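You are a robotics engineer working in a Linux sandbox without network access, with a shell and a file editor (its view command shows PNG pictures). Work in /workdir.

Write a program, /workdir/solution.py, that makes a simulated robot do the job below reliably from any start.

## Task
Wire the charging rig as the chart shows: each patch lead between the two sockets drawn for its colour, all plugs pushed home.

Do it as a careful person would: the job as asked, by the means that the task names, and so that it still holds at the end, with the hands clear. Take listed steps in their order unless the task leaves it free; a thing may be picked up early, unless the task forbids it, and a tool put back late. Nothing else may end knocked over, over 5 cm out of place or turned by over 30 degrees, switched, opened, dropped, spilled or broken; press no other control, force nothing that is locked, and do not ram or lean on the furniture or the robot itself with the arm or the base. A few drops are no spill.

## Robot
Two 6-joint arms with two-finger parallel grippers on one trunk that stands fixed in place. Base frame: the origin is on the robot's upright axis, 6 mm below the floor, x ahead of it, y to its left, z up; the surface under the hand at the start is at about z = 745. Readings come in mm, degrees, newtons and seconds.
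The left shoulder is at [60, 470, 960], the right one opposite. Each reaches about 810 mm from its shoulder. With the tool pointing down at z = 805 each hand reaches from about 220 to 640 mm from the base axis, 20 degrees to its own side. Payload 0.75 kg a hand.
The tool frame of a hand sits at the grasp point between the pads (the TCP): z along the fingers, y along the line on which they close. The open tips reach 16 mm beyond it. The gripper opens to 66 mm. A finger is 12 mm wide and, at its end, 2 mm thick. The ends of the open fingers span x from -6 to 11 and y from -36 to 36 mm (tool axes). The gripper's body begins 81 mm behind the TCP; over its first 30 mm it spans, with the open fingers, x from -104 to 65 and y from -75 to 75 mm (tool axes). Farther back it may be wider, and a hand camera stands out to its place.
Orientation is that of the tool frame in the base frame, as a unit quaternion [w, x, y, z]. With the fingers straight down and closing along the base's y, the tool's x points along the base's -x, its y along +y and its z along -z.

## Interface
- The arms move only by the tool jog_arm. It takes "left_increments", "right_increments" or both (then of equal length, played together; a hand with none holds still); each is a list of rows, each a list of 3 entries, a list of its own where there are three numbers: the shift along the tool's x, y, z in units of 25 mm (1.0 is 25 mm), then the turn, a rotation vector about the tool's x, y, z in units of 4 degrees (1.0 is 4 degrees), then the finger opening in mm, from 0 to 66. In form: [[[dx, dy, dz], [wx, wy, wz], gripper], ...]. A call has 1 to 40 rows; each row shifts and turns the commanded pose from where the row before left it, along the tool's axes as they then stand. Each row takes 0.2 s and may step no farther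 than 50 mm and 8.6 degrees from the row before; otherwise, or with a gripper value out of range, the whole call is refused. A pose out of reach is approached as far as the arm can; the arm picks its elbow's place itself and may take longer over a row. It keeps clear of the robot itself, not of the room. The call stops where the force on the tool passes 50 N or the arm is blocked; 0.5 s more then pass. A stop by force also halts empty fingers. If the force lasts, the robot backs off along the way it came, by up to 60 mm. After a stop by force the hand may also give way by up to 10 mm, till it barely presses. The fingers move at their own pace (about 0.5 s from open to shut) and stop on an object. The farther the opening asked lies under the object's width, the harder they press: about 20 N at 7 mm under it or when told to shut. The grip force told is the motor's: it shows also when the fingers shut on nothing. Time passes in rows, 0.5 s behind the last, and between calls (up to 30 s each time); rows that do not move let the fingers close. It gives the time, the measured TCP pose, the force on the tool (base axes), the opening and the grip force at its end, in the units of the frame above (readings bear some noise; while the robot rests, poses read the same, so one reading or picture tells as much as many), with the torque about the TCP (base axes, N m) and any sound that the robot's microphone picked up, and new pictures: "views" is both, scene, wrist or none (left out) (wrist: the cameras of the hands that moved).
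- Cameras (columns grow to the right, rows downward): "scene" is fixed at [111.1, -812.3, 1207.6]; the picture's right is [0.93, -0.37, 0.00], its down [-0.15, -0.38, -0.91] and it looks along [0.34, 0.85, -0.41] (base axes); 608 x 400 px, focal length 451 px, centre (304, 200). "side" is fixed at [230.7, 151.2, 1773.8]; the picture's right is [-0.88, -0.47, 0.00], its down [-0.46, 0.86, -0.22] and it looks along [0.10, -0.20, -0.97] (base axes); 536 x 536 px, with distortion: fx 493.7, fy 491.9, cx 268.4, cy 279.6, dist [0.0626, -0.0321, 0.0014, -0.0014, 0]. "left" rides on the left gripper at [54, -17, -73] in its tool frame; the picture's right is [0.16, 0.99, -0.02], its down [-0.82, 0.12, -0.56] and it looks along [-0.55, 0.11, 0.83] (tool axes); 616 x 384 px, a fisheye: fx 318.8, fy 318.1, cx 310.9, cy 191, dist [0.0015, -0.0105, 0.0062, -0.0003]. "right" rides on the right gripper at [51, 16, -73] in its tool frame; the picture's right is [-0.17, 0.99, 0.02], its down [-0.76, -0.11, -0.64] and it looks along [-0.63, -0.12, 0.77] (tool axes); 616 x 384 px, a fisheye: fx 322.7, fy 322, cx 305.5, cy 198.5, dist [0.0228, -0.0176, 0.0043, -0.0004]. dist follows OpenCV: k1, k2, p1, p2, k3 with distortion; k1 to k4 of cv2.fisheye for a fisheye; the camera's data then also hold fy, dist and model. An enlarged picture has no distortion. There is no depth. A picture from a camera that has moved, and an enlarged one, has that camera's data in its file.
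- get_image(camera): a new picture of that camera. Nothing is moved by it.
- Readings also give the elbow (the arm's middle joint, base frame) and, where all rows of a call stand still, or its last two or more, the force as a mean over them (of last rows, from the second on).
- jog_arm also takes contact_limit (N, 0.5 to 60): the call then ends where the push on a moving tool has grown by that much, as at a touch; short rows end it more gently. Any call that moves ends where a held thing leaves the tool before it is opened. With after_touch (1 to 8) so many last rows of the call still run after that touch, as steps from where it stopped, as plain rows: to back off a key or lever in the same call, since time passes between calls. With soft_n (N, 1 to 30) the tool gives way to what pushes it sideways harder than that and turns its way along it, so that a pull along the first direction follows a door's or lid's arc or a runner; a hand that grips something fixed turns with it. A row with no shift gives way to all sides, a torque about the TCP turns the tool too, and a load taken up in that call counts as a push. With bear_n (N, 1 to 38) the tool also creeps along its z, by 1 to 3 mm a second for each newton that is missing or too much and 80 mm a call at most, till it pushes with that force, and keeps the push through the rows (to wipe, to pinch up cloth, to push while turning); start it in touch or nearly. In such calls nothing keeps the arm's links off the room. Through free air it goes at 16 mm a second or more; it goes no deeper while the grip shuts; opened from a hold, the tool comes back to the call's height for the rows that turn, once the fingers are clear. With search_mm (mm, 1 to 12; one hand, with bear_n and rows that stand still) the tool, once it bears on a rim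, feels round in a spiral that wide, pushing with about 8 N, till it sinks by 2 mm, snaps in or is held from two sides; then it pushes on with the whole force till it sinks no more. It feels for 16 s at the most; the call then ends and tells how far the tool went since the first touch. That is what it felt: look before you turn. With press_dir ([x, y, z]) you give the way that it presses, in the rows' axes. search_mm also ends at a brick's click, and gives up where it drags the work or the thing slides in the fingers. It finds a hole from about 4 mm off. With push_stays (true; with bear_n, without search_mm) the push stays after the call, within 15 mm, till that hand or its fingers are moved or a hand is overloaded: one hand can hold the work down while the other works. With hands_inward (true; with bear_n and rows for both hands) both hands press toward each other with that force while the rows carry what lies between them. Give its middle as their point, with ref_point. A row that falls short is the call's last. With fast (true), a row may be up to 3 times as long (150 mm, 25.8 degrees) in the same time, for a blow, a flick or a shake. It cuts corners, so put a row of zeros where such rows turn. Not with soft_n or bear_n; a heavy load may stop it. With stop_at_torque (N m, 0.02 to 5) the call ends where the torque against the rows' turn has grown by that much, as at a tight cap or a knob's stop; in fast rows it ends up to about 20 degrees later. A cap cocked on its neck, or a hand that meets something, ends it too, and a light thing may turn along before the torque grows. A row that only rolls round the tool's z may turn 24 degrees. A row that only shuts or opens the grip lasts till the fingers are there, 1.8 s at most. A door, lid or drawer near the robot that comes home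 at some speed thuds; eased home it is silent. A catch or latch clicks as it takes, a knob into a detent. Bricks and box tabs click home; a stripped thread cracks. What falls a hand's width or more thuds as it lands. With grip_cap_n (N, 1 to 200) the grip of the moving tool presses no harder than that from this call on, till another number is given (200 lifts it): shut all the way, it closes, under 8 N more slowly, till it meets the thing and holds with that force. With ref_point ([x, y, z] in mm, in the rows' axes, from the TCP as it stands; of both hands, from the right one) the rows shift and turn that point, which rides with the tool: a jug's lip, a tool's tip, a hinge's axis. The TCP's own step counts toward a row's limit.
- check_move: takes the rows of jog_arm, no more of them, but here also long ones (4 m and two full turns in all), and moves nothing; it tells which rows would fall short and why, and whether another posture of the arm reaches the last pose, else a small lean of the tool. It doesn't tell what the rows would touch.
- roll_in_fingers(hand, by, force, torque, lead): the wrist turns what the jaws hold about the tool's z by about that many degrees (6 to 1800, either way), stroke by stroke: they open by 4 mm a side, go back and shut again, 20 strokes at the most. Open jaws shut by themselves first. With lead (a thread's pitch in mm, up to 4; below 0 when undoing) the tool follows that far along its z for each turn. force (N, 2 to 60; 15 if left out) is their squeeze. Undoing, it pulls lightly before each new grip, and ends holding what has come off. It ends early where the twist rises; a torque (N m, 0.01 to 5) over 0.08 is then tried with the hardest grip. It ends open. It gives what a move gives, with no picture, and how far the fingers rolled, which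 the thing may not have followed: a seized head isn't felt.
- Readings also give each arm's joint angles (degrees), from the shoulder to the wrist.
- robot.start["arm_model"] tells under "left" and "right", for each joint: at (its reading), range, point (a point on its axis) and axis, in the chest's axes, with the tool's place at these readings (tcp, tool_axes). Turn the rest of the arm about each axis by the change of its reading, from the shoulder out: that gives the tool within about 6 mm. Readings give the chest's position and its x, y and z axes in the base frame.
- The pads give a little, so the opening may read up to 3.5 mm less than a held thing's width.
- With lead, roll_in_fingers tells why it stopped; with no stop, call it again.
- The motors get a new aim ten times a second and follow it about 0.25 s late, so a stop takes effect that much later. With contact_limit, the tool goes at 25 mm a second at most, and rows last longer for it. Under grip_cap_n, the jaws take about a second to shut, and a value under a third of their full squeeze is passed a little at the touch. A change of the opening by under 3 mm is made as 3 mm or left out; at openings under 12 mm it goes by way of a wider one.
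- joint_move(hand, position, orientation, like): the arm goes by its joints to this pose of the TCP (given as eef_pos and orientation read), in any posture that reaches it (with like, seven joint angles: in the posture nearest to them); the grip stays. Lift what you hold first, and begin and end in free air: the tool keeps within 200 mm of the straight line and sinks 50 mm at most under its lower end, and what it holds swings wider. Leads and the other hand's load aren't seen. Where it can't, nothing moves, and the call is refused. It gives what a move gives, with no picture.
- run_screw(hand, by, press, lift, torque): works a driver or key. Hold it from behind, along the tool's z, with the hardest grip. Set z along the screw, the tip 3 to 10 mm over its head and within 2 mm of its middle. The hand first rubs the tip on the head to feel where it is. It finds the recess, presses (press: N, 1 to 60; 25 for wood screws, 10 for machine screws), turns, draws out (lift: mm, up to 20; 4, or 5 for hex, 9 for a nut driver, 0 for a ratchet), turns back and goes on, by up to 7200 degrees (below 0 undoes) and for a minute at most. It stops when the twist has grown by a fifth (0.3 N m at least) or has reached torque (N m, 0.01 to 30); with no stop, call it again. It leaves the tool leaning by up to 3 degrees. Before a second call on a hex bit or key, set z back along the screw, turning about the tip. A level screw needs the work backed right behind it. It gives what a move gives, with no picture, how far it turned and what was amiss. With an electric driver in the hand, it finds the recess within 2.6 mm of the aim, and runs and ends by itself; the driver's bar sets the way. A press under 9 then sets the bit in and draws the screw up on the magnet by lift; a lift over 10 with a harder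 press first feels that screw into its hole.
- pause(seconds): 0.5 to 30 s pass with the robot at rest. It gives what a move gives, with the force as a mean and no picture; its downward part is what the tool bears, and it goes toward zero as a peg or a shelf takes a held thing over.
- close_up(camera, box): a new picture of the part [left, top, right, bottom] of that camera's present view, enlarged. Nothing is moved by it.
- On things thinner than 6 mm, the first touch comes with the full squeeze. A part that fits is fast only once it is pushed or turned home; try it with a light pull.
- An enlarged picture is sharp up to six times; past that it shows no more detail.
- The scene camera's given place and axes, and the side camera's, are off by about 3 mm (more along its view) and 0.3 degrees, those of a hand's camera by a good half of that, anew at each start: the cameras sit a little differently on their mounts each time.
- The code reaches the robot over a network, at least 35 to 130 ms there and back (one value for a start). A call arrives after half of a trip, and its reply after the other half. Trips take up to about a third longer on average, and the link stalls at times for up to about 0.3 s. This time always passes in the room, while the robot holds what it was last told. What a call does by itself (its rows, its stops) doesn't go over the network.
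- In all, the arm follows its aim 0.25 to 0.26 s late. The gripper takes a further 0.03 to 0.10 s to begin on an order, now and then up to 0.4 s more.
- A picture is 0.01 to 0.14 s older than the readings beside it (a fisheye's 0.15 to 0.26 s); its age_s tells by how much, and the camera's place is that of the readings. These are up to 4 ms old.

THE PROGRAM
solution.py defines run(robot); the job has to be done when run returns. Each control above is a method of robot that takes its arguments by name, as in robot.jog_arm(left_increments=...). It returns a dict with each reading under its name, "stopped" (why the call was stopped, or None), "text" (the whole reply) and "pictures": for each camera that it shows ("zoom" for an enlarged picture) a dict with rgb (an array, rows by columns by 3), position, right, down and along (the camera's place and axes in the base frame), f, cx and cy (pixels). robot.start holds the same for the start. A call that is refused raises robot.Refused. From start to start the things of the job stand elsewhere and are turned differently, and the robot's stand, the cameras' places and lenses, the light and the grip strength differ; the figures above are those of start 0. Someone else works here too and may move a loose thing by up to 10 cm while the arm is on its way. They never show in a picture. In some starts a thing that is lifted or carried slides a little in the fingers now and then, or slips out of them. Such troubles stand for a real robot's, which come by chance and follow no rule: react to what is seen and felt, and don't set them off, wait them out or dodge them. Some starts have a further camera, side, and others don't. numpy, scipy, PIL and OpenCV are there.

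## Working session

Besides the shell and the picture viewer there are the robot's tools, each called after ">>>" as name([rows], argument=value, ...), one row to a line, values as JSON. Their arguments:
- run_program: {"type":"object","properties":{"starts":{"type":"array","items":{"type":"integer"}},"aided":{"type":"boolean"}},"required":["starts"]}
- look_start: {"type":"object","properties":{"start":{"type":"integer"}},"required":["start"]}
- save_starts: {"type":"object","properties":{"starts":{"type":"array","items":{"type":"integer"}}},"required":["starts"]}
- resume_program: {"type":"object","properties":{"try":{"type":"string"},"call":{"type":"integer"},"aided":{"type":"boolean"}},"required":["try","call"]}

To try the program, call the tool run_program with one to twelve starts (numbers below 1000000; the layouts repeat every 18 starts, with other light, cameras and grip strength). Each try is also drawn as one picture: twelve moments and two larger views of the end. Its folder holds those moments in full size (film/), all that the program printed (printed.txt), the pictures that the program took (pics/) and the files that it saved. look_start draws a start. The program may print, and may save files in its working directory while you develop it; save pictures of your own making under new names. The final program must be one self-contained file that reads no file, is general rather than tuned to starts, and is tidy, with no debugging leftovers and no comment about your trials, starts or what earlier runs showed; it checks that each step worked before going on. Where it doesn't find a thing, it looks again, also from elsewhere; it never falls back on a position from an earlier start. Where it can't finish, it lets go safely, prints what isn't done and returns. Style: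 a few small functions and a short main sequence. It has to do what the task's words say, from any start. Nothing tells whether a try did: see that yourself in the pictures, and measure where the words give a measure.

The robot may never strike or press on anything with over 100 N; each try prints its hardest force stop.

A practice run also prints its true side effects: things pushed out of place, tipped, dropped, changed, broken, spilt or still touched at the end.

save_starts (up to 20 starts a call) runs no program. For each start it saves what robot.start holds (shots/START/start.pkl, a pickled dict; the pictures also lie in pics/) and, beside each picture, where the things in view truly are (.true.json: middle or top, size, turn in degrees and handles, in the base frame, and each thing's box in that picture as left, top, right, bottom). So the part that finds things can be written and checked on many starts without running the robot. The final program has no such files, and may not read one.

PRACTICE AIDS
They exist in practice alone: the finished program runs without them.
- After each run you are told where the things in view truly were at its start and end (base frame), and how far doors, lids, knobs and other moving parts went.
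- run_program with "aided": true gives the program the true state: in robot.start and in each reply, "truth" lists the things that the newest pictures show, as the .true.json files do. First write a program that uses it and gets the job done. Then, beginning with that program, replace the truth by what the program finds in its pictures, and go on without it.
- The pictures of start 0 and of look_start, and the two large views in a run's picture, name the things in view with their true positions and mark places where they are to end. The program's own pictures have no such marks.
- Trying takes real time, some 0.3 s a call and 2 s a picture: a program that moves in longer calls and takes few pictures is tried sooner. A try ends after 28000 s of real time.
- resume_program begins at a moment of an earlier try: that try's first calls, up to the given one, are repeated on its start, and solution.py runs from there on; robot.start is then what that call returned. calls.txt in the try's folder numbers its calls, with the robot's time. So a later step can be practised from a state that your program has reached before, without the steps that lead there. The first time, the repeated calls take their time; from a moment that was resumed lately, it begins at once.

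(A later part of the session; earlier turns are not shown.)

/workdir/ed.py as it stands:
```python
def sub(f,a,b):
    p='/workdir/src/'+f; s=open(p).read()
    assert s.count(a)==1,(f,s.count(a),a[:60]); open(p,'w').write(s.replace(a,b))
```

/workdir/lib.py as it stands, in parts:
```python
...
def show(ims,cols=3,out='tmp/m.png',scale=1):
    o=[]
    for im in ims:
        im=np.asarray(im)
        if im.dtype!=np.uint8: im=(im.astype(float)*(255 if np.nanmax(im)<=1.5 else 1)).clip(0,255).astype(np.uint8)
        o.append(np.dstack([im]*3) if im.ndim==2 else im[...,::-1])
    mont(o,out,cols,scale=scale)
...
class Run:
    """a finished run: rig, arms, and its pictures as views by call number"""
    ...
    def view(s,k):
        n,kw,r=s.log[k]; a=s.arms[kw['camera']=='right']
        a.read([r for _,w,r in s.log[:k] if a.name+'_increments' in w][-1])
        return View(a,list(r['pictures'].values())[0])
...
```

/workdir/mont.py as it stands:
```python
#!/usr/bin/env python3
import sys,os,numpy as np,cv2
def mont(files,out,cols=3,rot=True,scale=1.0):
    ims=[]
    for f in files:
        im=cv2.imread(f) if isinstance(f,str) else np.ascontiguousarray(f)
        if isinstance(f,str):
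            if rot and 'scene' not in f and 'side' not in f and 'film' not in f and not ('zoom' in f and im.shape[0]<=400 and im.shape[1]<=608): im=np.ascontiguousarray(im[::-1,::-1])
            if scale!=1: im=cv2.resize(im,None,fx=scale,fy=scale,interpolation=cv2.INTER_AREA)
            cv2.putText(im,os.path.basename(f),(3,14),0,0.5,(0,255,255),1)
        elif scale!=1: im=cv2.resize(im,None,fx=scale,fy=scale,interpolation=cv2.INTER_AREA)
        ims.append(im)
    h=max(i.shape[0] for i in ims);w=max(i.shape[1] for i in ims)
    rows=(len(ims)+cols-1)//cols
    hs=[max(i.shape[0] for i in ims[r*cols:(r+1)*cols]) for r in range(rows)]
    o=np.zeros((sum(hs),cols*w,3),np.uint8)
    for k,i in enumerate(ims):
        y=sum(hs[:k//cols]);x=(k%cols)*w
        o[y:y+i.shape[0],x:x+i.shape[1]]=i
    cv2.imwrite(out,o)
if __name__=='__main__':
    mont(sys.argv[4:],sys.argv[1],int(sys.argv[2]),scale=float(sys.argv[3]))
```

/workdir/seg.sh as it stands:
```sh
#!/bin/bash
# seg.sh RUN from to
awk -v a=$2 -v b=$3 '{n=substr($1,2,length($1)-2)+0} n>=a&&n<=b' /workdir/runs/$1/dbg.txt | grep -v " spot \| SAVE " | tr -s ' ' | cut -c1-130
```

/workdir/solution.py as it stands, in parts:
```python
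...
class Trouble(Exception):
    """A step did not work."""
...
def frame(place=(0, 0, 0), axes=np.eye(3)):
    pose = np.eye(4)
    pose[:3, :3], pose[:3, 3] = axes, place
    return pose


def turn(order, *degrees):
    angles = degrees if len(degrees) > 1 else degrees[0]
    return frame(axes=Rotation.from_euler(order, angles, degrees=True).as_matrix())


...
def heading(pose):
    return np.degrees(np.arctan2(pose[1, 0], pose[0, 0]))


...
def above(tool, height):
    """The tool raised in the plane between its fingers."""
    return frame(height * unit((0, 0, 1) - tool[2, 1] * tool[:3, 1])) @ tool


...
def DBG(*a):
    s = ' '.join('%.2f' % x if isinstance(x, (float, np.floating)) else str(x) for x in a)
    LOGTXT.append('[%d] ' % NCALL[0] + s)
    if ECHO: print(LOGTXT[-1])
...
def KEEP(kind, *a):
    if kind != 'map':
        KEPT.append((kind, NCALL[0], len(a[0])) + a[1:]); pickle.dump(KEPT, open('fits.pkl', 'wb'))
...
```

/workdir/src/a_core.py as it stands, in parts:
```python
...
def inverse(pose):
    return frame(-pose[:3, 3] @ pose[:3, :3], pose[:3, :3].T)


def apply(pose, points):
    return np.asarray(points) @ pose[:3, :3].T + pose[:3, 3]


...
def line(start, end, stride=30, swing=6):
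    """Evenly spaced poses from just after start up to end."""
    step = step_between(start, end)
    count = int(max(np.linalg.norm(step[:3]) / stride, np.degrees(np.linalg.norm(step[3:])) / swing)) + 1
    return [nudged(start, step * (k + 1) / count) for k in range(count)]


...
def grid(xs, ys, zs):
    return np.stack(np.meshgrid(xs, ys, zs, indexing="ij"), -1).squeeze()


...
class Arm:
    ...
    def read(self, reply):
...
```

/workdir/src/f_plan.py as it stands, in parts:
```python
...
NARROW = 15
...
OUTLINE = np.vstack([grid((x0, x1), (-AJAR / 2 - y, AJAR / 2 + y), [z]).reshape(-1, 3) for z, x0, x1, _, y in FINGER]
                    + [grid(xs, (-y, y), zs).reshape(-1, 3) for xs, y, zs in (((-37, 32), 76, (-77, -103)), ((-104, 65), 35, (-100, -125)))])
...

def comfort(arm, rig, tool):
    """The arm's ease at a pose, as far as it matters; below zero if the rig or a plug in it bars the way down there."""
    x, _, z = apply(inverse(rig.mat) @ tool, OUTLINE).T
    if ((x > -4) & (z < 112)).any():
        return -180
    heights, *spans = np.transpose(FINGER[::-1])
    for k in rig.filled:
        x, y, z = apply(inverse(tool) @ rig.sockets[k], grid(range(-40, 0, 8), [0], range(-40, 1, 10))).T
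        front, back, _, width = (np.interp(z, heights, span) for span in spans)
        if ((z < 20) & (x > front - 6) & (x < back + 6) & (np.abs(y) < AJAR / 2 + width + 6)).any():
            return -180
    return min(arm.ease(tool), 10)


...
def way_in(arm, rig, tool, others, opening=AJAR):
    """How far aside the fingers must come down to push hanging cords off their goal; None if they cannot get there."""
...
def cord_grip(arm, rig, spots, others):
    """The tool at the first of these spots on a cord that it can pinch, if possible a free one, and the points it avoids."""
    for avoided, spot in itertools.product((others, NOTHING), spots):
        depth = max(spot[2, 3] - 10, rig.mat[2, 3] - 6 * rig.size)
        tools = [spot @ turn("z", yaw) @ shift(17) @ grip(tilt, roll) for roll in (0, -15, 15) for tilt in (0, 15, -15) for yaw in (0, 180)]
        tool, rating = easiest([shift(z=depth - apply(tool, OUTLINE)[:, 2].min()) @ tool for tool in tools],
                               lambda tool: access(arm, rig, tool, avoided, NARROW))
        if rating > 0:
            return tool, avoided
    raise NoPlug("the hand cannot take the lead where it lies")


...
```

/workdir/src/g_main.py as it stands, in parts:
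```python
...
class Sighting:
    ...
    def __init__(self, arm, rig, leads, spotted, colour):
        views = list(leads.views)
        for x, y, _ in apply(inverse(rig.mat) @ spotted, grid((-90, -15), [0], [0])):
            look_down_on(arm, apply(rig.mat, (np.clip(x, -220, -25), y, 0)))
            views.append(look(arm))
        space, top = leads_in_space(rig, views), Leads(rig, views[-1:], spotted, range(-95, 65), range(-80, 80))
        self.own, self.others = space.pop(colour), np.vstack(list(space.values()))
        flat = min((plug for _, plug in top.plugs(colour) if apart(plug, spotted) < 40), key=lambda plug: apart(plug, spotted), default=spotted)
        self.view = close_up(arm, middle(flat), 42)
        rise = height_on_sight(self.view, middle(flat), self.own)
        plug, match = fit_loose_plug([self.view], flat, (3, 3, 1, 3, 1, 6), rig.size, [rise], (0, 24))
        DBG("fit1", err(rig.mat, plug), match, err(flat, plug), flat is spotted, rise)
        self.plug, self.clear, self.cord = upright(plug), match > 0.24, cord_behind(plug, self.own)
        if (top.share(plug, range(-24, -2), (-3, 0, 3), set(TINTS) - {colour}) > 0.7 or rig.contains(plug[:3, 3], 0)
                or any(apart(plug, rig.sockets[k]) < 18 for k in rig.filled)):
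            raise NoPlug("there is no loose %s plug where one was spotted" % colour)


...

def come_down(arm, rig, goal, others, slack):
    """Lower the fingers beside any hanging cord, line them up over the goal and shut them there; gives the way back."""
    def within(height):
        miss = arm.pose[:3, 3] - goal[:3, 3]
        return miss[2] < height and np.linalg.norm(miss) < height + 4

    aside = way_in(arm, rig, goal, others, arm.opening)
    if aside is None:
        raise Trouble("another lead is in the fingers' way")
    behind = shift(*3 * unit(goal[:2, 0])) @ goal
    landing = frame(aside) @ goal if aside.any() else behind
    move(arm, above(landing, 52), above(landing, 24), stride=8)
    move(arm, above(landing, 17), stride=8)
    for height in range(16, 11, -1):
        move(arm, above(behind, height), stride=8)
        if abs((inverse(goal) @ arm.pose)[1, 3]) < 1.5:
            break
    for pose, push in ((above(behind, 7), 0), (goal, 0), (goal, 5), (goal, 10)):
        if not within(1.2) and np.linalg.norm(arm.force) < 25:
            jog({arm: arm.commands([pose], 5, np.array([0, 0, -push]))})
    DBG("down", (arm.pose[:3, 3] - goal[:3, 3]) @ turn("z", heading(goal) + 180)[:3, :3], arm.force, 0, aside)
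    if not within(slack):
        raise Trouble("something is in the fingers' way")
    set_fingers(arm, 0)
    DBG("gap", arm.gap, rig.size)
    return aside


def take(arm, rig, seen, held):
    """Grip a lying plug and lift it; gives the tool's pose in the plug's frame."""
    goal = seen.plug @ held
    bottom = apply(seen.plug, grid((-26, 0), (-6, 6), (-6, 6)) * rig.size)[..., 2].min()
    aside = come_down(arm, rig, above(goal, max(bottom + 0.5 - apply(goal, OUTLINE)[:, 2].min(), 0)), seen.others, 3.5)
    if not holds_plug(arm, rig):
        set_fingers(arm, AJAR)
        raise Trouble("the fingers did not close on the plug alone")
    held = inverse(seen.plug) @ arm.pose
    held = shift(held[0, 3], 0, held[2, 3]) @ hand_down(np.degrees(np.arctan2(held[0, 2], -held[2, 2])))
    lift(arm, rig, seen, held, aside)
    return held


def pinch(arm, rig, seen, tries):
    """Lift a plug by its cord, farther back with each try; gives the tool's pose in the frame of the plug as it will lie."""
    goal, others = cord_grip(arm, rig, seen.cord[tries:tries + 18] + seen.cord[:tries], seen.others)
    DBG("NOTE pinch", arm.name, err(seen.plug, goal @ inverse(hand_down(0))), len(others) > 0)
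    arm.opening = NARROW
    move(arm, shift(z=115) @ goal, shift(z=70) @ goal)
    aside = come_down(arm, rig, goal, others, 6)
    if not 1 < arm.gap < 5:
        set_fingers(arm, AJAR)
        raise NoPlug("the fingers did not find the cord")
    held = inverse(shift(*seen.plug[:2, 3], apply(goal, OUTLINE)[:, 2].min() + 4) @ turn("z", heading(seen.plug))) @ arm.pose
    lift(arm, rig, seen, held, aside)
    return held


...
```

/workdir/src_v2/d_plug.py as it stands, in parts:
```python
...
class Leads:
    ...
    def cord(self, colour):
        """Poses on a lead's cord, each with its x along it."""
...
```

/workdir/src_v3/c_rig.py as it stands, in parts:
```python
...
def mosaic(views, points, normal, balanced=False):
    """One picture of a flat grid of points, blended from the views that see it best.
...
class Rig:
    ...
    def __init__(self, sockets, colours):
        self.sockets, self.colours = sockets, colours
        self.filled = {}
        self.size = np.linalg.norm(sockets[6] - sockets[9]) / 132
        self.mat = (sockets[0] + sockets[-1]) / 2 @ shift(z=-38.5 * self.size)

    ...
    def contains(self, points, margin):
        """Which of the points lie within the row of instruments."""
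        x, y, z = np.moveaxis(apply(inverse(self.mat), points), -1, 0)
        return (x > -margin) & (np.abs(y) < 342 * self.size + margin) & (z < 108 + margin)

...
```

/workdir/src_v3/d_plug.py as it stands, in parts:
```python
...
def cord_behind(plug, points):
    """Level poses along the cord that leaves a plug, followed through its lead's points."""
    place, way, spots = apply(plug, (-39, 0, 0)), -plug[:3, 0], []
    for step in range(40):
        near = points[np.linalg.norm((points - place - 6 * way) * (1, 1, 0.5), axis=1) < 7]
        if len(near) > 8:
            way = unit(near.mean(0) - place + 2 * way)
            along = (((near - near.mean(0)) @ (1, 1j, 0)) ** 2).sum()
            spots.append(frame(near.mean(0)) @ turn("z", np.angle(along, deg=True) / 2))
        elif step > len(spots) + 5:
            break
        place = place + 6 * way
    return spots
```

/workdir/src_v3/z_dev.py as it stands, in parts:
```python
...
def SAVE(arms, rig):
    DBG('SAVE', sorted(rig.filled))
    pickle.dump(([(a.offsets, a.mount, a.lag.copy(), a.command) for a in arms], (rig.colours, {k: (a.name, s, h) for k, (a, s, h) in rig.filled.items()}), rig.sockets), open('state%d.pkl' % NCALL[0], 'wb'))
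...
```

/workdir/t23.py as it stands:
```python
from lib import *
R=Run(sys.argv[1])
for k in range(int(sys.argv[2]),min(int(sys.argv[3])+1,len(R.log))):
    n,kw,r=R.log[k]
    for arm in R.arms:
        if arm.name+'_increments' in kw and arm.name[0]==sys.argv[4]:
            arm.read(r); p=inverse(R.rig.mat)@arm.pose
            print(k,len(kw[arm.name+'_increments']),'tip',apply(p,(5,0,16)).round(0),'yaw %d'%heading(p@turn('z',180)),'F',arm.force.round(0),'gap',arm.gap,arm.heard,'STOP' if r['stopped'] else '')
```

View /workdir/tmp/m.png

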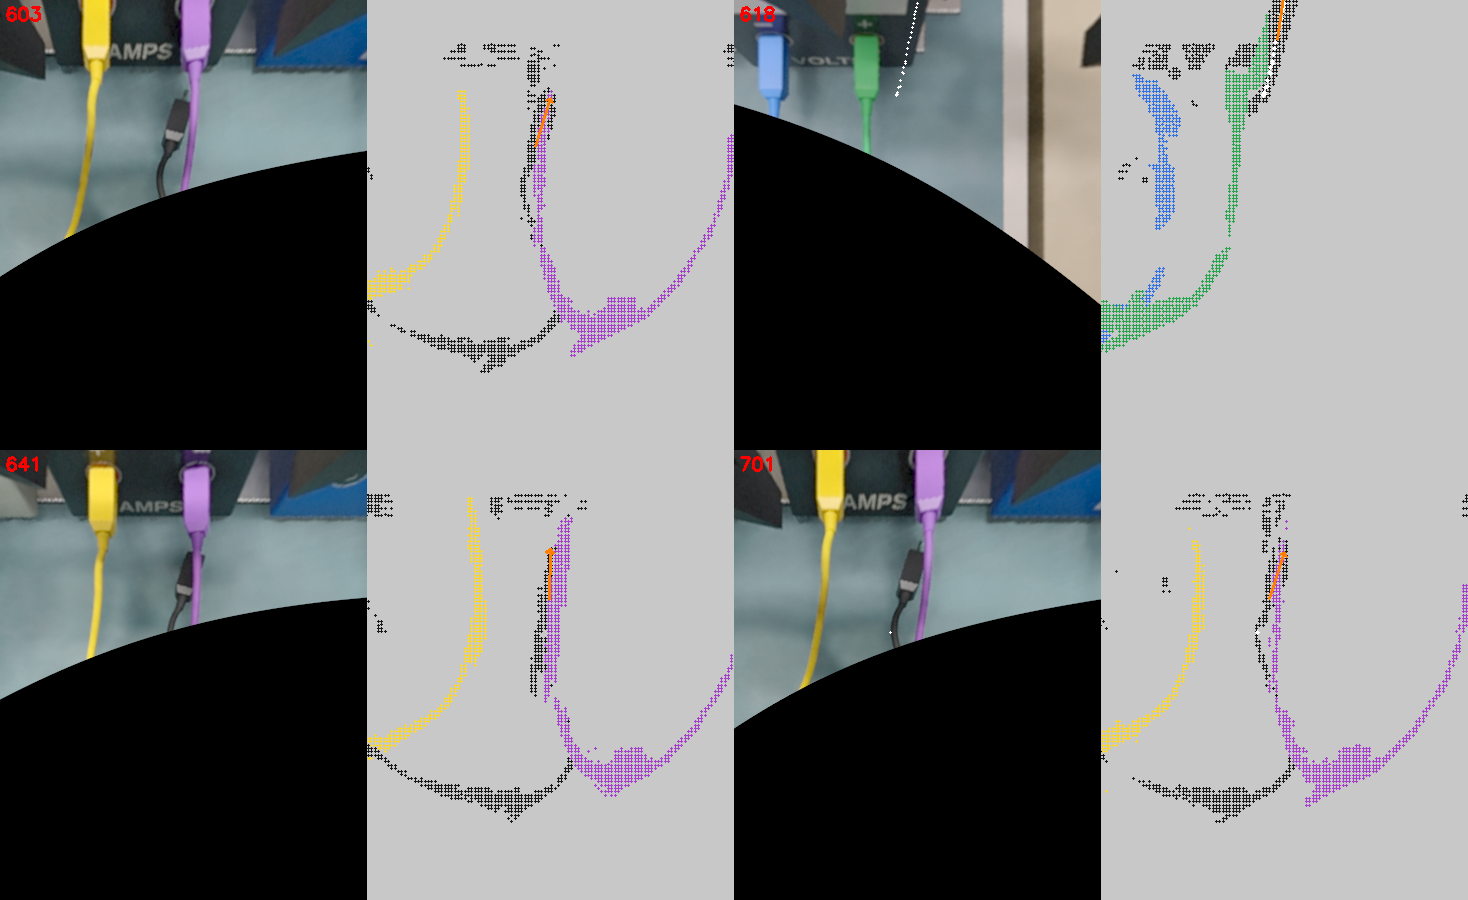

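```bash
cd /workdir && ./seg.sh 031_start218 627 725; python t45.py 031_start218 blue 642 662 690 718; python t23.py 031_start218 663 672 r;  python t23.py 031_start218 691 700 r
```

```text
[627] home [-0.7 -0.1 -0.1 -0.5 -0.9 0. ] 0.46
[636] costs 10:0.84
[642] fit1 [-124.6 -297.5 -0.8 6.6 -4.6 -42.2] 0.44 [-3.3 -1. -0.8 7.5 -2.3 -7.2] False 0
[644] fit2 [-125.7 -297.8 -0. 0.3 -0.1 -42.8] 0.40
[644] JOB blue 10 right False [-125.7 -297.8 -0. 0. 0. -42.8] -20.00
[644] TROUBLE another lead is in the fingers' way
[656] costs 10:1.11
[662] fit1 [-124.7 -297.7 -0.9 5.9 -4.4 -41.9] 0.41 [-0.6 -0.2 -0.9 6.9 -2.1 -2. ] False 7.77
[662] JOB blue 10 right False [-124.7 -297.7 -0.9 -0.7 -1.9 -42.1] 99
[662] NOTE pinch right [-50.8 -0.3 12.6 -0.1 2. -6. ] True
[670] down [-2.13 0.7 1.47] [-5. -3.2 8.5] 0 [0. 0. 0.]
[671] gap 0.00 1.00
[672] TROUBLE the fingers did not find the cord
[684] costs 10:1.22
[690] fit1 [-132.9 -307.6 -1.1 10.4 -9.8 -76.6] 0.35 [-1. 0.8 -1.1 13.2 -0.7 3.1] False 3.80
[690] JOB blue 10 right False [-132.9 -307.6 -1.1 -0.7 -0.9 -77.1] 99
[690] NOTE pinch right [-81.2 -3.3 15.6 -14.7 -1.4 18.9] True
[698] down [-1.62 1.43 1.93] [0.7 4.3 8.8] 0 [-9.42 15.34 0. ]
[699] gap 0.00 1.00
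[700] TROUBLE the fingers did not find the cord
[712] costs 10:1.69
[718] fit1 [-133.1 -310.6 0.1 9.5 -9. -67.7] 0.40 [ 2.7 4.5 0.1 12.3 -1.3 7. ] False 8.40
[720] fit2 [-134.5 -310.8 0.1 -0.2 0. -68.7] 0.37
[720] JOB blue 10 right True [-134.5 -310.8 0.1 -0. -0.1 -68.7] 18.00
642 40 [0, -1, -1, -2, -3, -3, -3, -3, -4, -4, -4, -4, -4, -4, -4, -3]
662 40 [1, 0, 0, 0, 0, -1, -1, 0, -1, -1, -2, -3, -3, -2, -2, -1]
690 24 [-2, -1, 0, 0, -1, -1, -1, -1, -2, -2, -2, -2, -1, -1, -1, -1]
718 40 [0, 0, 1, 1, 1, 0, -1, -1, -1, -2, -2, -3, -3, -2, -3, -3]
663 13 tip [-166. -260.   66.] yaw -48 F [2. 1. 2.] gap 15.0  
664 9 tip [-168. -256.   19.] yaw -48 F [1. 2. 3.] gap 15.0  
665 4 tip [-169. -257.   11.] yaw -48 F [1. 2. 2.] gap 15.0  
666 3 tip [-167. -257.   11.] yaw -47 F [-3. -4.  2.] gap 15.0  
667 4 tip [-168. -257.    1.] yaw -48 F [1. 2. 4.] gap 15.0  
668 4 tip [-167. -257.   -4.] yaw -48 F [-8. -4.  9.] gap 14.5  
669 3 tip [-167. -258.   -4.] yaw -47 F [-5. -2.  9.] gap 14.5  
670 3 tip [-167. -258.   -5.] yaw -47 F [-5. -3.  8.] gap 15.0  
671 4 tip [-167. -259.   -5.] yaw -47 F [-5. -2.  7.] gap 0.0  
672 4 tip [-171. -262.   -5.] yaw -47 F [-12.  -8.  23.] gap 18.0  
691 15 tip [-161. -226.   68.] yaw -58 F [2. 2. 3.] gap 14.5  
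692 10 tip [-166. -208.   19.] yaw -57 F [2. 1. 2.] gap 14.5  
693 3 tip [-166. -209.   13.] yaw -57 F [2. 1. 2.] gap 14.5  
694 4 tip [-160. -222.   11.] yaw -58 F [ 5.  6. -4.] gap 14.5  
695 4 tip [-160. -223.    5.] yaw -58 F [2. 1. 3.] gap 14.7  
696 4 tip [-160. -224.   -0.] yaw -58 F [2. 2. 9.] gap 14.3  
697 3 tip [-160. -224.   -1.] yaw -58 F [ 1.  1. 10.] gap 14.3  
698 3 tip [-160. -225.   -1.] yaw -58 F [1. 4. 9.] gap 15.0  
699 4 tip [-162. -228.   -3.] yaw -58 F [1. 2. 6.] gap 0.0  
700 4 tip [-165. -230.   -2.] yaw -58 F [-3. -3. 20.] gap 18.5  
```

View /workdir/tmp/m.png

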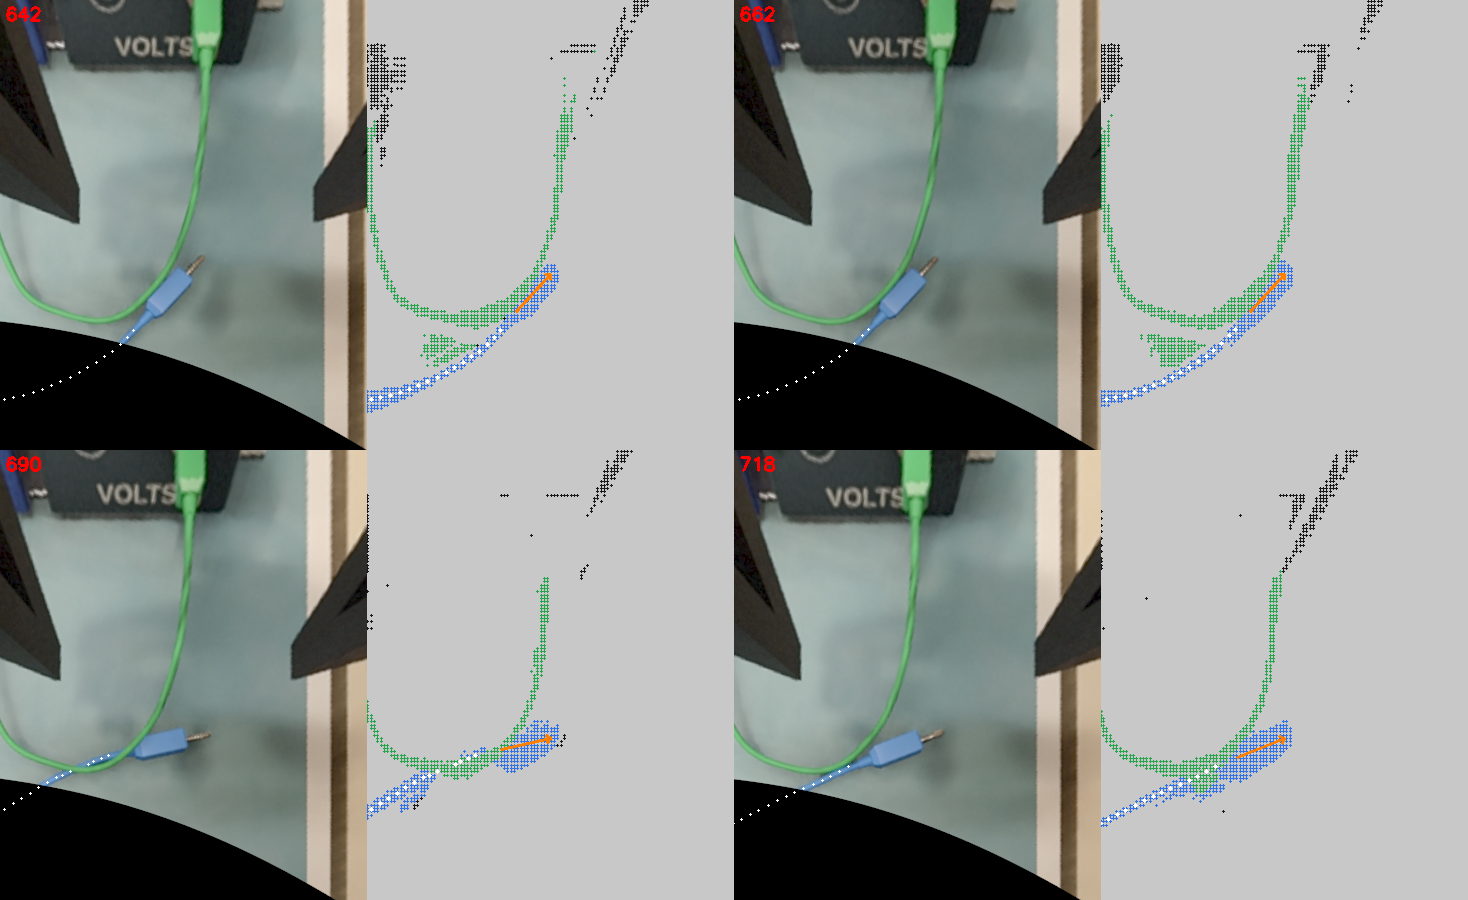

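```bash
cd /workdir && cat > t46.py <<'E'
from lib import *
import re
for d in sorted(sum((glob.glob('runs/%s*/dbg.txt'%x) for x in sys.argv[1:]),[])):
    R=None
    for r in re.split(r'(?=\[\d+\] SAVE)',open(d).read()):
        m=re.search(r'NOTE pinch (\w+)',r); g=re.search(r'\[(\d+)\] gap (\S+)',r)
        if m and g:
            R=R or Run(d.split('/')[1]); a=R.arms[m.group(1)=='right']; k=int(g.group(1)); a.read(R.log[k-1][2]); p=inverse(R.rig.mat)@a.pose
            tips=apply(p,grid((-1,11),(-7.5,7.5),[16]))[...,2]
            print(d.split('start')[1][:3],k,'x %d'%p[0,3],'tilt %d roll %d'%(np.degrees(np.arcsin(-p[2,0])),np.degrees(np.arcsin(p[2,1]))),'low',tips.min(0).round(1),'Fz %.0f'%a.force[2],'miss',re.search(r'down \[(.*?)\]',r).group(1).split()[2],'gap',g.group(2))
E
python t46.py 029 030 031
```

```text
200 437 x -53 tilt 15 roll 0 low [-4.6 -4.6] Fz 13 miss 1.49 gap 3.40
200 602 x -90 tilt 0 roll 0 low [-4.5 -4.4] Fz 17 miss 1.59 gap 2.40
200 725 x -113 tilt 0 roll 0 low [-4.5 -4.5] Fz 12 miss 1.5 gap 1.70
200 755 x -122 tilt 0 roll 0 low [-4.5 -4.5] Fz 7 miss 1.65 gap 1.70
201 269 x -158 tilt 0 roll 0 low [-5.3 -5.3] Fz 6 miss 0.48 gap 2.00
204 152 x -157 tilt -1 roll 0 low [-5.2 -5.2] Fz 10 miss 0.79 gap 1.90
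204 699 x -119 tilt 0 roll 0 low [-4.1 -4.2] Fz 16 miss 1.83 gap 3.80
204 996 x -133 tilt -14 roll 15 low [-2.5  1.4] Fz 9 miss 1.93 gap 2.40
206 614 x -73 tilt 0 roll 0 low [-1.6 -1.6] Fz 0 miss -0.62 gap 2.40
207 477 x -69 tilt 13 roll -15 low [ 0.  -3.9] Fz 16 miss 0.42 gap 2.80
207 551 x -67 tilt -14 roll 15 low [-2.8  1.1] Fz 13 miss 1.59 gap 2.20
209 165 x -71 tilt 0 roll 15 low [-4.3 -0.4] Fz 5 miss -0.1 gap 1.50
209 594 x -74 tilt -14 roll 0 low [-1.  -1.1] Fz 3 miss 0.04 gap 1.50
210 517 x -57 tilt 14 roll -15 low [ 1.1 -2.8] Fz 3 miss 1.2 gap 2.80
210 548 x -78 tilt 15 roll 0 low [-2.5 -2.4] Fz 12 miss 3.19 gap 0.00
210 712 x -68 tilt 14 roll 0 low [-4.6 -4.6] Fz 2 miss 0.97 gap 1.70
210 779 x -84 tilt 14 roll 0 low [-0.4 -0.3] Fz 2 miss -0.47 gap 0.00
210 821 x -98 tilt -15 roll 0 low [-2.1 -2. ] Fz 2 miss 0.78 gap 2.80
211 578 x -55 tilt 14 roll 0 low [-4.8 -4.8] Fz 2 miss 1.01 gap 2.20
214 485 x -166 tilt 0 roll 0 low [-4.3 -4.4] Fz 10 miss 1.26 gap 2.40
215 500 x -58 tilt 14 roll 0 low [-4.1 -4.2] Fz 4 miss -3.26 gap 2.60Traceback (most recent call last):
  File "/workdir/t46.py", line 8, in <module>
    R=R or Run(d.split('/')[1]); a=R.arms[m.group(1)=='right']; k=int(g.group(1)); a.read(R.log[k-1][2]); p=inverse(R.rig.mat)@a.pose
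           ~~~^^^^^^^^^^^^^^^^^
  File "/workdir/lib.py", line 68, in __init__
    rb=Fake(s.log[0][2]); s.arms=[Arm(rb,'left'),Arm(rb,'right')]
                                  ~~~^^^^^^^^^^^
  File "/workdir/src/a_core.py", line 139, in __init__
    self.eye = View(self, robot.start["pictures"][name])
                          ~~~~~~~~~~~~~~~~~~~~~~~^^^^^^
KeyError: 'left'
```

```bash
cd /workdir && python t46.py 031; ./seg.sh 031_start230 213 245; ./seg.sh 031_start218 454 480; ./seg.sh 031_start229 412 462 | grep -v push
```

```text
216 235 x -69 tilt 14 roll -15 low [-0.5 -4.4] Fz 2 miss -0.45 gap 1.90
216 302 x -138 tilt 0 roll 0 low [-5.8 -5.8] Fz 3 miss 0.28 gap 3.70
216 414 x -59 tilt 14 roll 0 low [-6.5 -6.5] Fz 4 miss -0.47 gap 1.90
217 326 x -55 tilt 15 roll 0 low [-6.2 -6.2] Fz -1 miss -0.55 gap 3.40
217 426 x -30 tilt 14 roll -15 low [-1.2 -5.1] Fz 3 miss -1. gap 2.40
217 456 x -38 tilt 14 roll -14 low [-0.4 -4.3] Fz 2 miss -0.19 gap 2.70
218 332 x -57 tilt 14 roll 15 low [-4.3 -0.3] Fz 4 miss 0.19 gap 3.30
218 581 x -109 tilt 0 roll 0 low [-5. -5.] Fz 3 miss 1. gap 1.80
218 671 x -163 tilt 0 roll 0 low [-4.6 -4.6] Fz 8 miss 1.47 gap 0.00
218 699 x -154 tilt 0 roll -14 low [ 1.3 -2.5] Fz 9 miss 1.93 gap 0.00
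222 235 x -155 tilt 0 roll 0 low [-4.6 -4.5] Fz 17 miss 1.42 gap 3.10
222 427 x -61 tilt 15 roll 0 low [-5.5 -5.5] Fz 11 miss 0.53 gap 3.60
228 270 x -60 tilt 14 roll -15 low [ 0.2 -3.6] Fz 1 miss 0.41 gap 2.50
228 456 x -68 tilt 14 roll 0 low [-4.8 -4.8] Fz 3 miss 0.83 gap 1.50
228 625 x -25 tilt -14 roll -15 low [52.5 48.6] Fz 2 miss 0.23 gap 0.00
228 708 x -69 tilt 15 roll 0 low [1.9 1.9] Fz 1 miss -0.07 gap 2.10
229 593 x -61 tilt 14 roll -14 low [-1.5 -5.3] Fz 2 miss -1.12 gap 2.30
229 622 x -60 tilt 14 roll 0 low [-6.5 -6.5] Fz 4 miss -0.8 gap 1.70
232 456 x -146 tilt 0 roll -14 low [ 0.8 -3. ] Fz 8 miss 1.04 gap 2.40
232 524 x -182 tilt 0 roll 0 low [-4.3 -4.4] Fz 17 miss 1.31 gap 2.00
[213] home [-0.8 0.6 0.2 -1.1 -1.2 0.2] 0.43
[222] costs 6:0.67 11:1.20 4:1.64 8:2.07 0:2.20
[228] fit1 [-133.9 11.4 0.8 1. -1.3 -51. ] 0.47 [-3. 2.2 0.8 1.5 -0.7 4. ] False 4.39
[230] fit2 [-134.2 11.4 1.7 1.4 0.5 -50.3] 0.38
[230] JOB black 6 left True [-134.2 11.4 1.7 0.5 1. -50.3] 18.00
[236] down [-0.1 0.87 -0.16] [ 0.2 -0.8 1.6] 0 [0. 0. 0.]
[237] gap 11.20 1.02
[237] approach 0.00 12.42
[240] hand [ 1.2 0.5 -0.7 0.2 -5.2 0. ] 0.47 11.20
[240] TROUBLE the plug cannot be put in as it is held
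[454] home [-0.5 0.5 -0.2 1.5 0.1 0.6] 0.46
[463] costs 8:1.21 4:2.38 8:4.67 10:4.67 1:6.36
[469] fit1 [ -69.2 -342.5 -2.3 0.4 1.6 -18.8] 0.44 [-3.6 0.6 -2.3 0.2 1.6 1.2] False 0.52
[471] fit2 [ -70.3 -342.1 -1.6 1.2 8.7 -19.3] 0.42
[471] JOB blue 8 right True [ -70.3 -342.1 -1.6 1.5 8.7 -19.3] 26.00
[479] down [0.4 6.02 4.22] [ 4. 5.1 13.7] 0 [0. 0. 0.]
[479] TROUBLE something is in the fingers' way
[412] home [-0.8 0.3 0. -0.2 0.3 0.2] 0.45
[421] costs 11:1.92 8:1.93 9:3.20 10:3.21 8:4.50
[427] fit1 [ -84. -201.7 -1.2 -0.3 0.3 -29.9] 0.35 [-2.9 1.6 -1.2 -0.3 0.2 0.1] False 4.39
[429] fit2 [ -84.2 -201.7 0.3 -0.3 0. -29.9] 0.36
[429] JOB green 11 right True [ -84.2 -201.7 0.3 -0. -0. -29.9] 26.00
[434] down [-0.22 1. 0.62] [-2.9 -4.6 2.4] 0 [0. 0. 0.]
[435] gap 10.60 0.96
[435] approach 0.00 0.00
[438] hand [ 0.9 -1.1 0.6 0.7 -1.3 0.1] 0.36 10.20
[441] aimed [-19.3 -0. -0.3 0.1 0.1 0.1] [-5.5 -5.3 1.1]
[442] probe [-14.1 0.4 -1.5 -0. 0.8 -0.8] [-17.4 -6.9 9.1]
[444] hand [ 0.1 -0.6 0.5 -0.1 -1.2 0.3] 0.34 10.20
[447] aimed [-17.6 -0.1 0.5 0.1 -0.2 0.1] [-3.4 -1.3 2. ]
[448] probe [-14.3 0.9 -1. 0. 0.5 -0.2] [-18.1 -7.6 8.4]
[450] hand [ 0.6 -0.7 0.6 0.4 -1.1 0.5] 0.35 10.20
[453] aimed [-19.9 0.2 0.1 -0.1 -0. 0. ] [-5.7 -5. 1. ]
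[454] probe [-9.9 0. -1.8 -0.2 0.4 -0.2] [-10.9 -6.1 3.9]
[462] home [-0.5 0.4 0.1 -1.3 0. 0. ] 0.42
```

```bash
cd /workdir && cat > t47.py <<'E'
from lib import *
ims=[]
for n in sys.argv[1:]:
    R=Run(n); V=[R.view(k) for k in R.pics if k<R.saves[0]]; half=np.linalg.norm(R.rig.sockets[0]-R.rig.sockets[-1])/2; print(n,round(R.rig.size,2),round(half),round(342*R.rig.size))
    for s in(1,-1):
        ys=s*half+np.arange(70,-70,-.5)
        im=(mosaic(V,apply(R.rig.mat,grid([0],ys,np.arange(130,-20,-.5)).swapaxes(0,1)),R.rig.mat[:3,0])*255).astype(np.uint8).copy()
        for d in(30,40,50): c=int((70-s*d)*2); cv2.line(im,(c,100),(c,140),(255,255,0),1)
        ims.append(im)
show(ims,6)
E
python t47.py 031_start228 031_start218 031_start224
```

```text
031_start228 0.93 302 319
031_start218 1.0 304 343
031_start224 1.03 304 351
```

View /workdir/tmp/m.png

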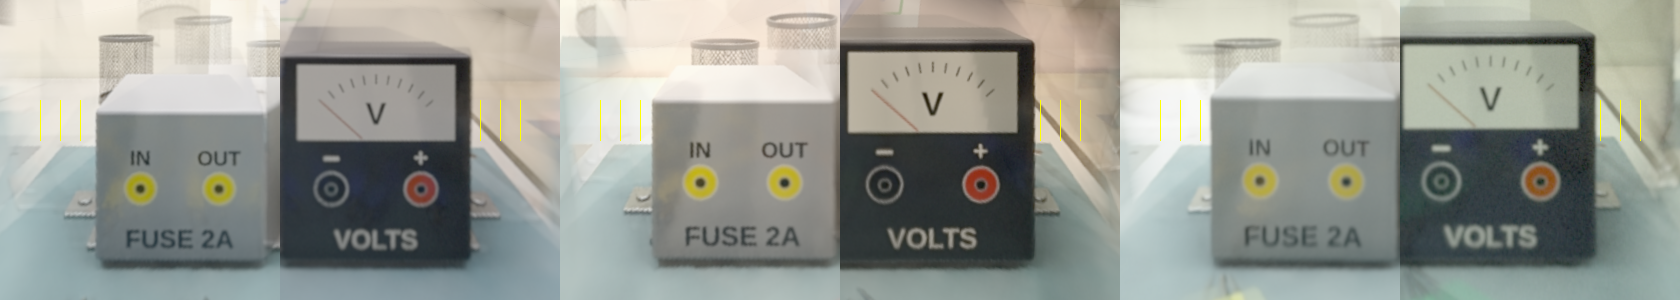

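```bash
cd /workdir && rm -rf src_v4 && cp -r src src_v4 && python - <<'E'
from ed import sub
sub('c_rig.py','''        self.mat = (sockets''','''        self.reach = np.linalg.norm(sockets[0] - sockets[-1]) / 2 + 42
        self.mat = (sockets''')
sub('c_rig.py','''342 * self.size + margin''','''self.reach + margin''')
sub('d_plug.py','''        if len(near) > 8:''','''        if len(near) > 6:''')
sub('g_main.py','''cord_behind(plug, self.own)
''','''cord_behind(plug, self.own)
        if self.clear:
            self.cord.append(frame(apply(plug, (-44, 0, 0))) @ turn("z", heading(plug)))
''')
sub('g_main.py','''def come_down(arm, rig, goal, others, slack):
    """Lower the fingers beside any hanging cord, line them up over the goal and shut them there; gives the way back."""''','''def come_down(arm, goal, aside, slack):
    """Lower the fingers beside any hanging cord, line them up over the goal and shut them there."""''')
sub('g_main.py','''    aside = way_in(arm, rig, goal, others, arm.opening)
    if aside is None:
        raise Trouble("another lead is in the fingers' way")
''','')
sub('g_main.py','''    DBG("gap", arm.gap, rig.size)
    return aside
''','''    DBG("gap", arm.gap, 1.0)
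''')
sub('g_main.py','''    aside = come_down(arm, rig, above(goal, max(bottom + 0.5 - apply(goal, OUTLINE)[:, 2].min(), 0)), seen.others, 3.5)''','''    aside = way_in(arm, rig, goal, seen.others)
    come_down(arm, above(goal, max(bottom + 0.5 - lowest(goal), 0)), aside, 3.5)''')
sub('g_main.py','''    goal, others = cord_grip(''','''    goal, aside = cord_grip(''')
sub('g_main.py',''', len(others) > 0)''',''')''')
sub('g_main.py','''    aside = come_down(arm, rig, goal, others, 6)''','''    come_down(arm, goal, aside, 6)''')
sub('g_main.py','''apply(goal, OUTLINE)[:, 2].min() + 4''','''lowest(goal) + 4''')
sub('f_plan.py','''depth - apply(tool, OUTLINE)[:, 2].min()''','''depth - lowest(tool)''')
sub('f_plan.py','''def comfort(''','''def lowest(tool):
    return apply(tool, OUTLINE)[:, 2].min()


def comfort(''')
sub('f_plan.py','''            return tool, avoided''','''            return tool, way_in(arm, rig, tool, avoided, NARROW)''')
sub('f_plan.py','''if possible a free one, and the points it avoids."""''','''if possible a free one, and its way in."""''')
E
cat > final.sh <<'E'
#!/bin/bash
cd /workdir; cat src/[a-y]_*.py | grep -vE '^\s*(DBG|KEEP|SAVE|globals)\(' > solution.py; python -m py_compile solution.py; python lint.py solution.py
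grep -nE 'DBG|KEEP|SAVE|globals|open\(|pickle' solution.py; wc -l solution.py
E
chmod +x final.sh; ./final.sh; grep -nE '^.{121,}$' src/[a-y]_*.py | grep -vE 'DBG\('
```

```text
unused: ['_', 'run']
1286 solution.py
src/a_core.py:297:            corners = np.vstack([grid([x0 - margin, x1 + margin], side * (self.gap / 2 + np.r_[y0 - margin, y1 + margin]),
src/a_core.py:300:            cv2.fillConvexPoly(mask, cv2.convexHull(self.project(apply(self.tool, points)).clip(-9999, 9999).astype(np.int32)), 0)
src/a_core.py:308:FINGER = [(16, -1, 11, 0, 3), (3, -6, 14, 0, 8), (-17, -13, 18, 2, 18), (-37, -21, 22, 4, 27), (-50, -27, 31, 5, 30), (-80, -22, 22, 5, 30)]
src/b_calib.py:76:        by_view = block_rows(np.concatenate([-by_point, weight * np.cross(np.eye(3), seen[:, None])], 2), owner, len(views))
src/c_rig.py:10:            move_together({arm: [shift(x + aside, y - 205 + 205 * arm.side + aside / 2, z - aside / 3) @ hand_down(tilt, yaw)] for arm in arms})
src/c_rig.py:26:        for back, up, tilt, yaw in ((70, 35, 20, 0), (110, 70, 5, -25))[k % 2], ((90, 50, 35, -25), (80, 60, 25, 20))[k % 2]:
src/c_rig.py:27:            goals = [socket @ shift(-back, 0, up) @ hand_down(tilt, yaw * arm.side, -roll * arm.side) for roll in (0, 15, 25)]
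src/c_rig.py:59:        colour, clear = view.sample(points, np.sqrt(view.rgb / np.float32(255)), ndimage.distance_transform_edt(np.pad(view.clear(), 1))[1:-1, 1:-1])
src/c_rig.py:151:        return next(self.sockets[other] for other, own in enumerate(self.colours) if own == self.colours[k] and other != k)
src/d_plug.py:6:TINTS = {"red": (1.15, -0.17), "yellow": (0.2, -0.8), "purple": (0.6, 0.7), "blue": (-0.45, 0.5), "green": (-0.65, -0.4)}
src/d_plug.py:31:        return np.max([ndimage.map_coordinates(self.maps[colour], places, order=1) for colour in colours], 0).clip(0, 1).mean()
src/d_plug.py:35:        thick = cv2.morphologyEx(self.maps[colour], cv2.MORPH_OPEN, cv2.getStructuringElement(cv2.MORPH_ELLIPSE, (9, 9)))
src/d_plug.py:41:            part = (apply(part, grid(xs, ys, [0])).reshape(-1, 3) @ (1, 1j, 0) + 14) * np.exp(1j * np.radians(yaws))[:, None]
src/d_plug.py:42:            rows, columns = (middles[:, k, None, None] + 60 + way.round().astype(int) for k, way in enumerate((part.real, part.imag)))
src/d_plug.py:45:        behind, ahead = (np.max([mean(thin, range(4, 27, 3), [0], shift(x) @ turn("z", way + bend)) for bend in range(-36, 37, 9)], 0)
src/d_plug.py:64:        move_together({arm: [shift(y=arm.side * max(-arm.side * goal[1, 3], 0)) @ goal @ hand_down(tilt)] for arm, goal in goals.items()})
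src/d_plug.py:82:        shown = np.array([ndimage.affine_transform(labels, np.eye(2) * 2 * eye[2] / (eye[2] - height), eye[:2] * height / (height - eye[2]),
src/d_plug.py:85:        solid = (label < bare) & (shown != bare).all(0) & (2 * (shown == label).sum(0) > np.maximum((shown != unseen).sum(0), 2))
src/e_fit.py:24:    edges = [(ring[k], ring[k - 1]) for ring in corners for k in range(4)] + list(zip(*corners[:2])) + list(zip(*corners[1:]))
src/e_fit.py:60:            scores = scores + (ndimage.map_coordinates(field, (row, column), order=1) * (along / np.abs(along)) ** 2).real.mean(1) / len(views)
src/f_plan.py:10:                    + [grid(xs, (-y, y), zs).reshape(-1, 3) for xs, y, zs in (((-37, 32), 76, (-77, -103)), ((-104, 65), 35, (-100, -125)))])
src/f_plan.py:89:    way, rating = easiest([Way(arm, grip(tilt), True) for arm in nearest_first(arms, plug, socket) for tilt in (26, 22, 18, 32, 40)], rate)
src/f_plan.py:95:    ways = [Way(arm, shift(ahead) @ grip(tilt), False) for ahead in (0, 13) for tilt in (15, 5, 25, -5, 35, 45, -20) for arm in arms]
src/f_plan.py:104:        tools = [spot @ turn("z", yaw) @ shift(17) @ grip(tilt, roll) for roll in (0, -15, 15) for tilt in (0, 15, -15) for yaw in (0, 180)]
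src/f_plan.py:131:        return score - 0.3 * (x > -16 or abs(y) > 400) - 0.2 * sum(isinstance(trouble, NoPlug) for trouble in setbacks.at(plug))
src/f_plan.py:153:                cost += 0.2 + 3 * sum((middle(pose) - middle(mate)) @ outward < room for pose, room in ((plug, 0), (socket, 20)))
src/f_plan.py:169:        crowding = crowd.query_ball_point(apply(place, grid((-35, -18, 0), [0], [0]))[:, :2], 22, return_length=True).sum()
src/f_plan.py:172:        return 20 * np.sqrt(crowding) + aside / 2 + np.degrees(turned) + apart(place, start) / 2 + 20 * tethered * max(stretch, 0)
src/f_plan.py:175:              for x in (-50, -70, -95, -120, -145) for y in range(-210, 211, 15) for yaw in (0, -30, 30, -60, 60, -90, 90)]
src/g_main.py:20:        flat = min((plug for _, plug in top.plugs(colour) if apart(plug, spotted) < 40), key=lambda plug: apart(plug, spotted), default=spotted)
src/g_main.py:85:    """Lift a plug by its cord, farther back with each try; gives the tool's pose in the frame of the plug as it will lie."""
```

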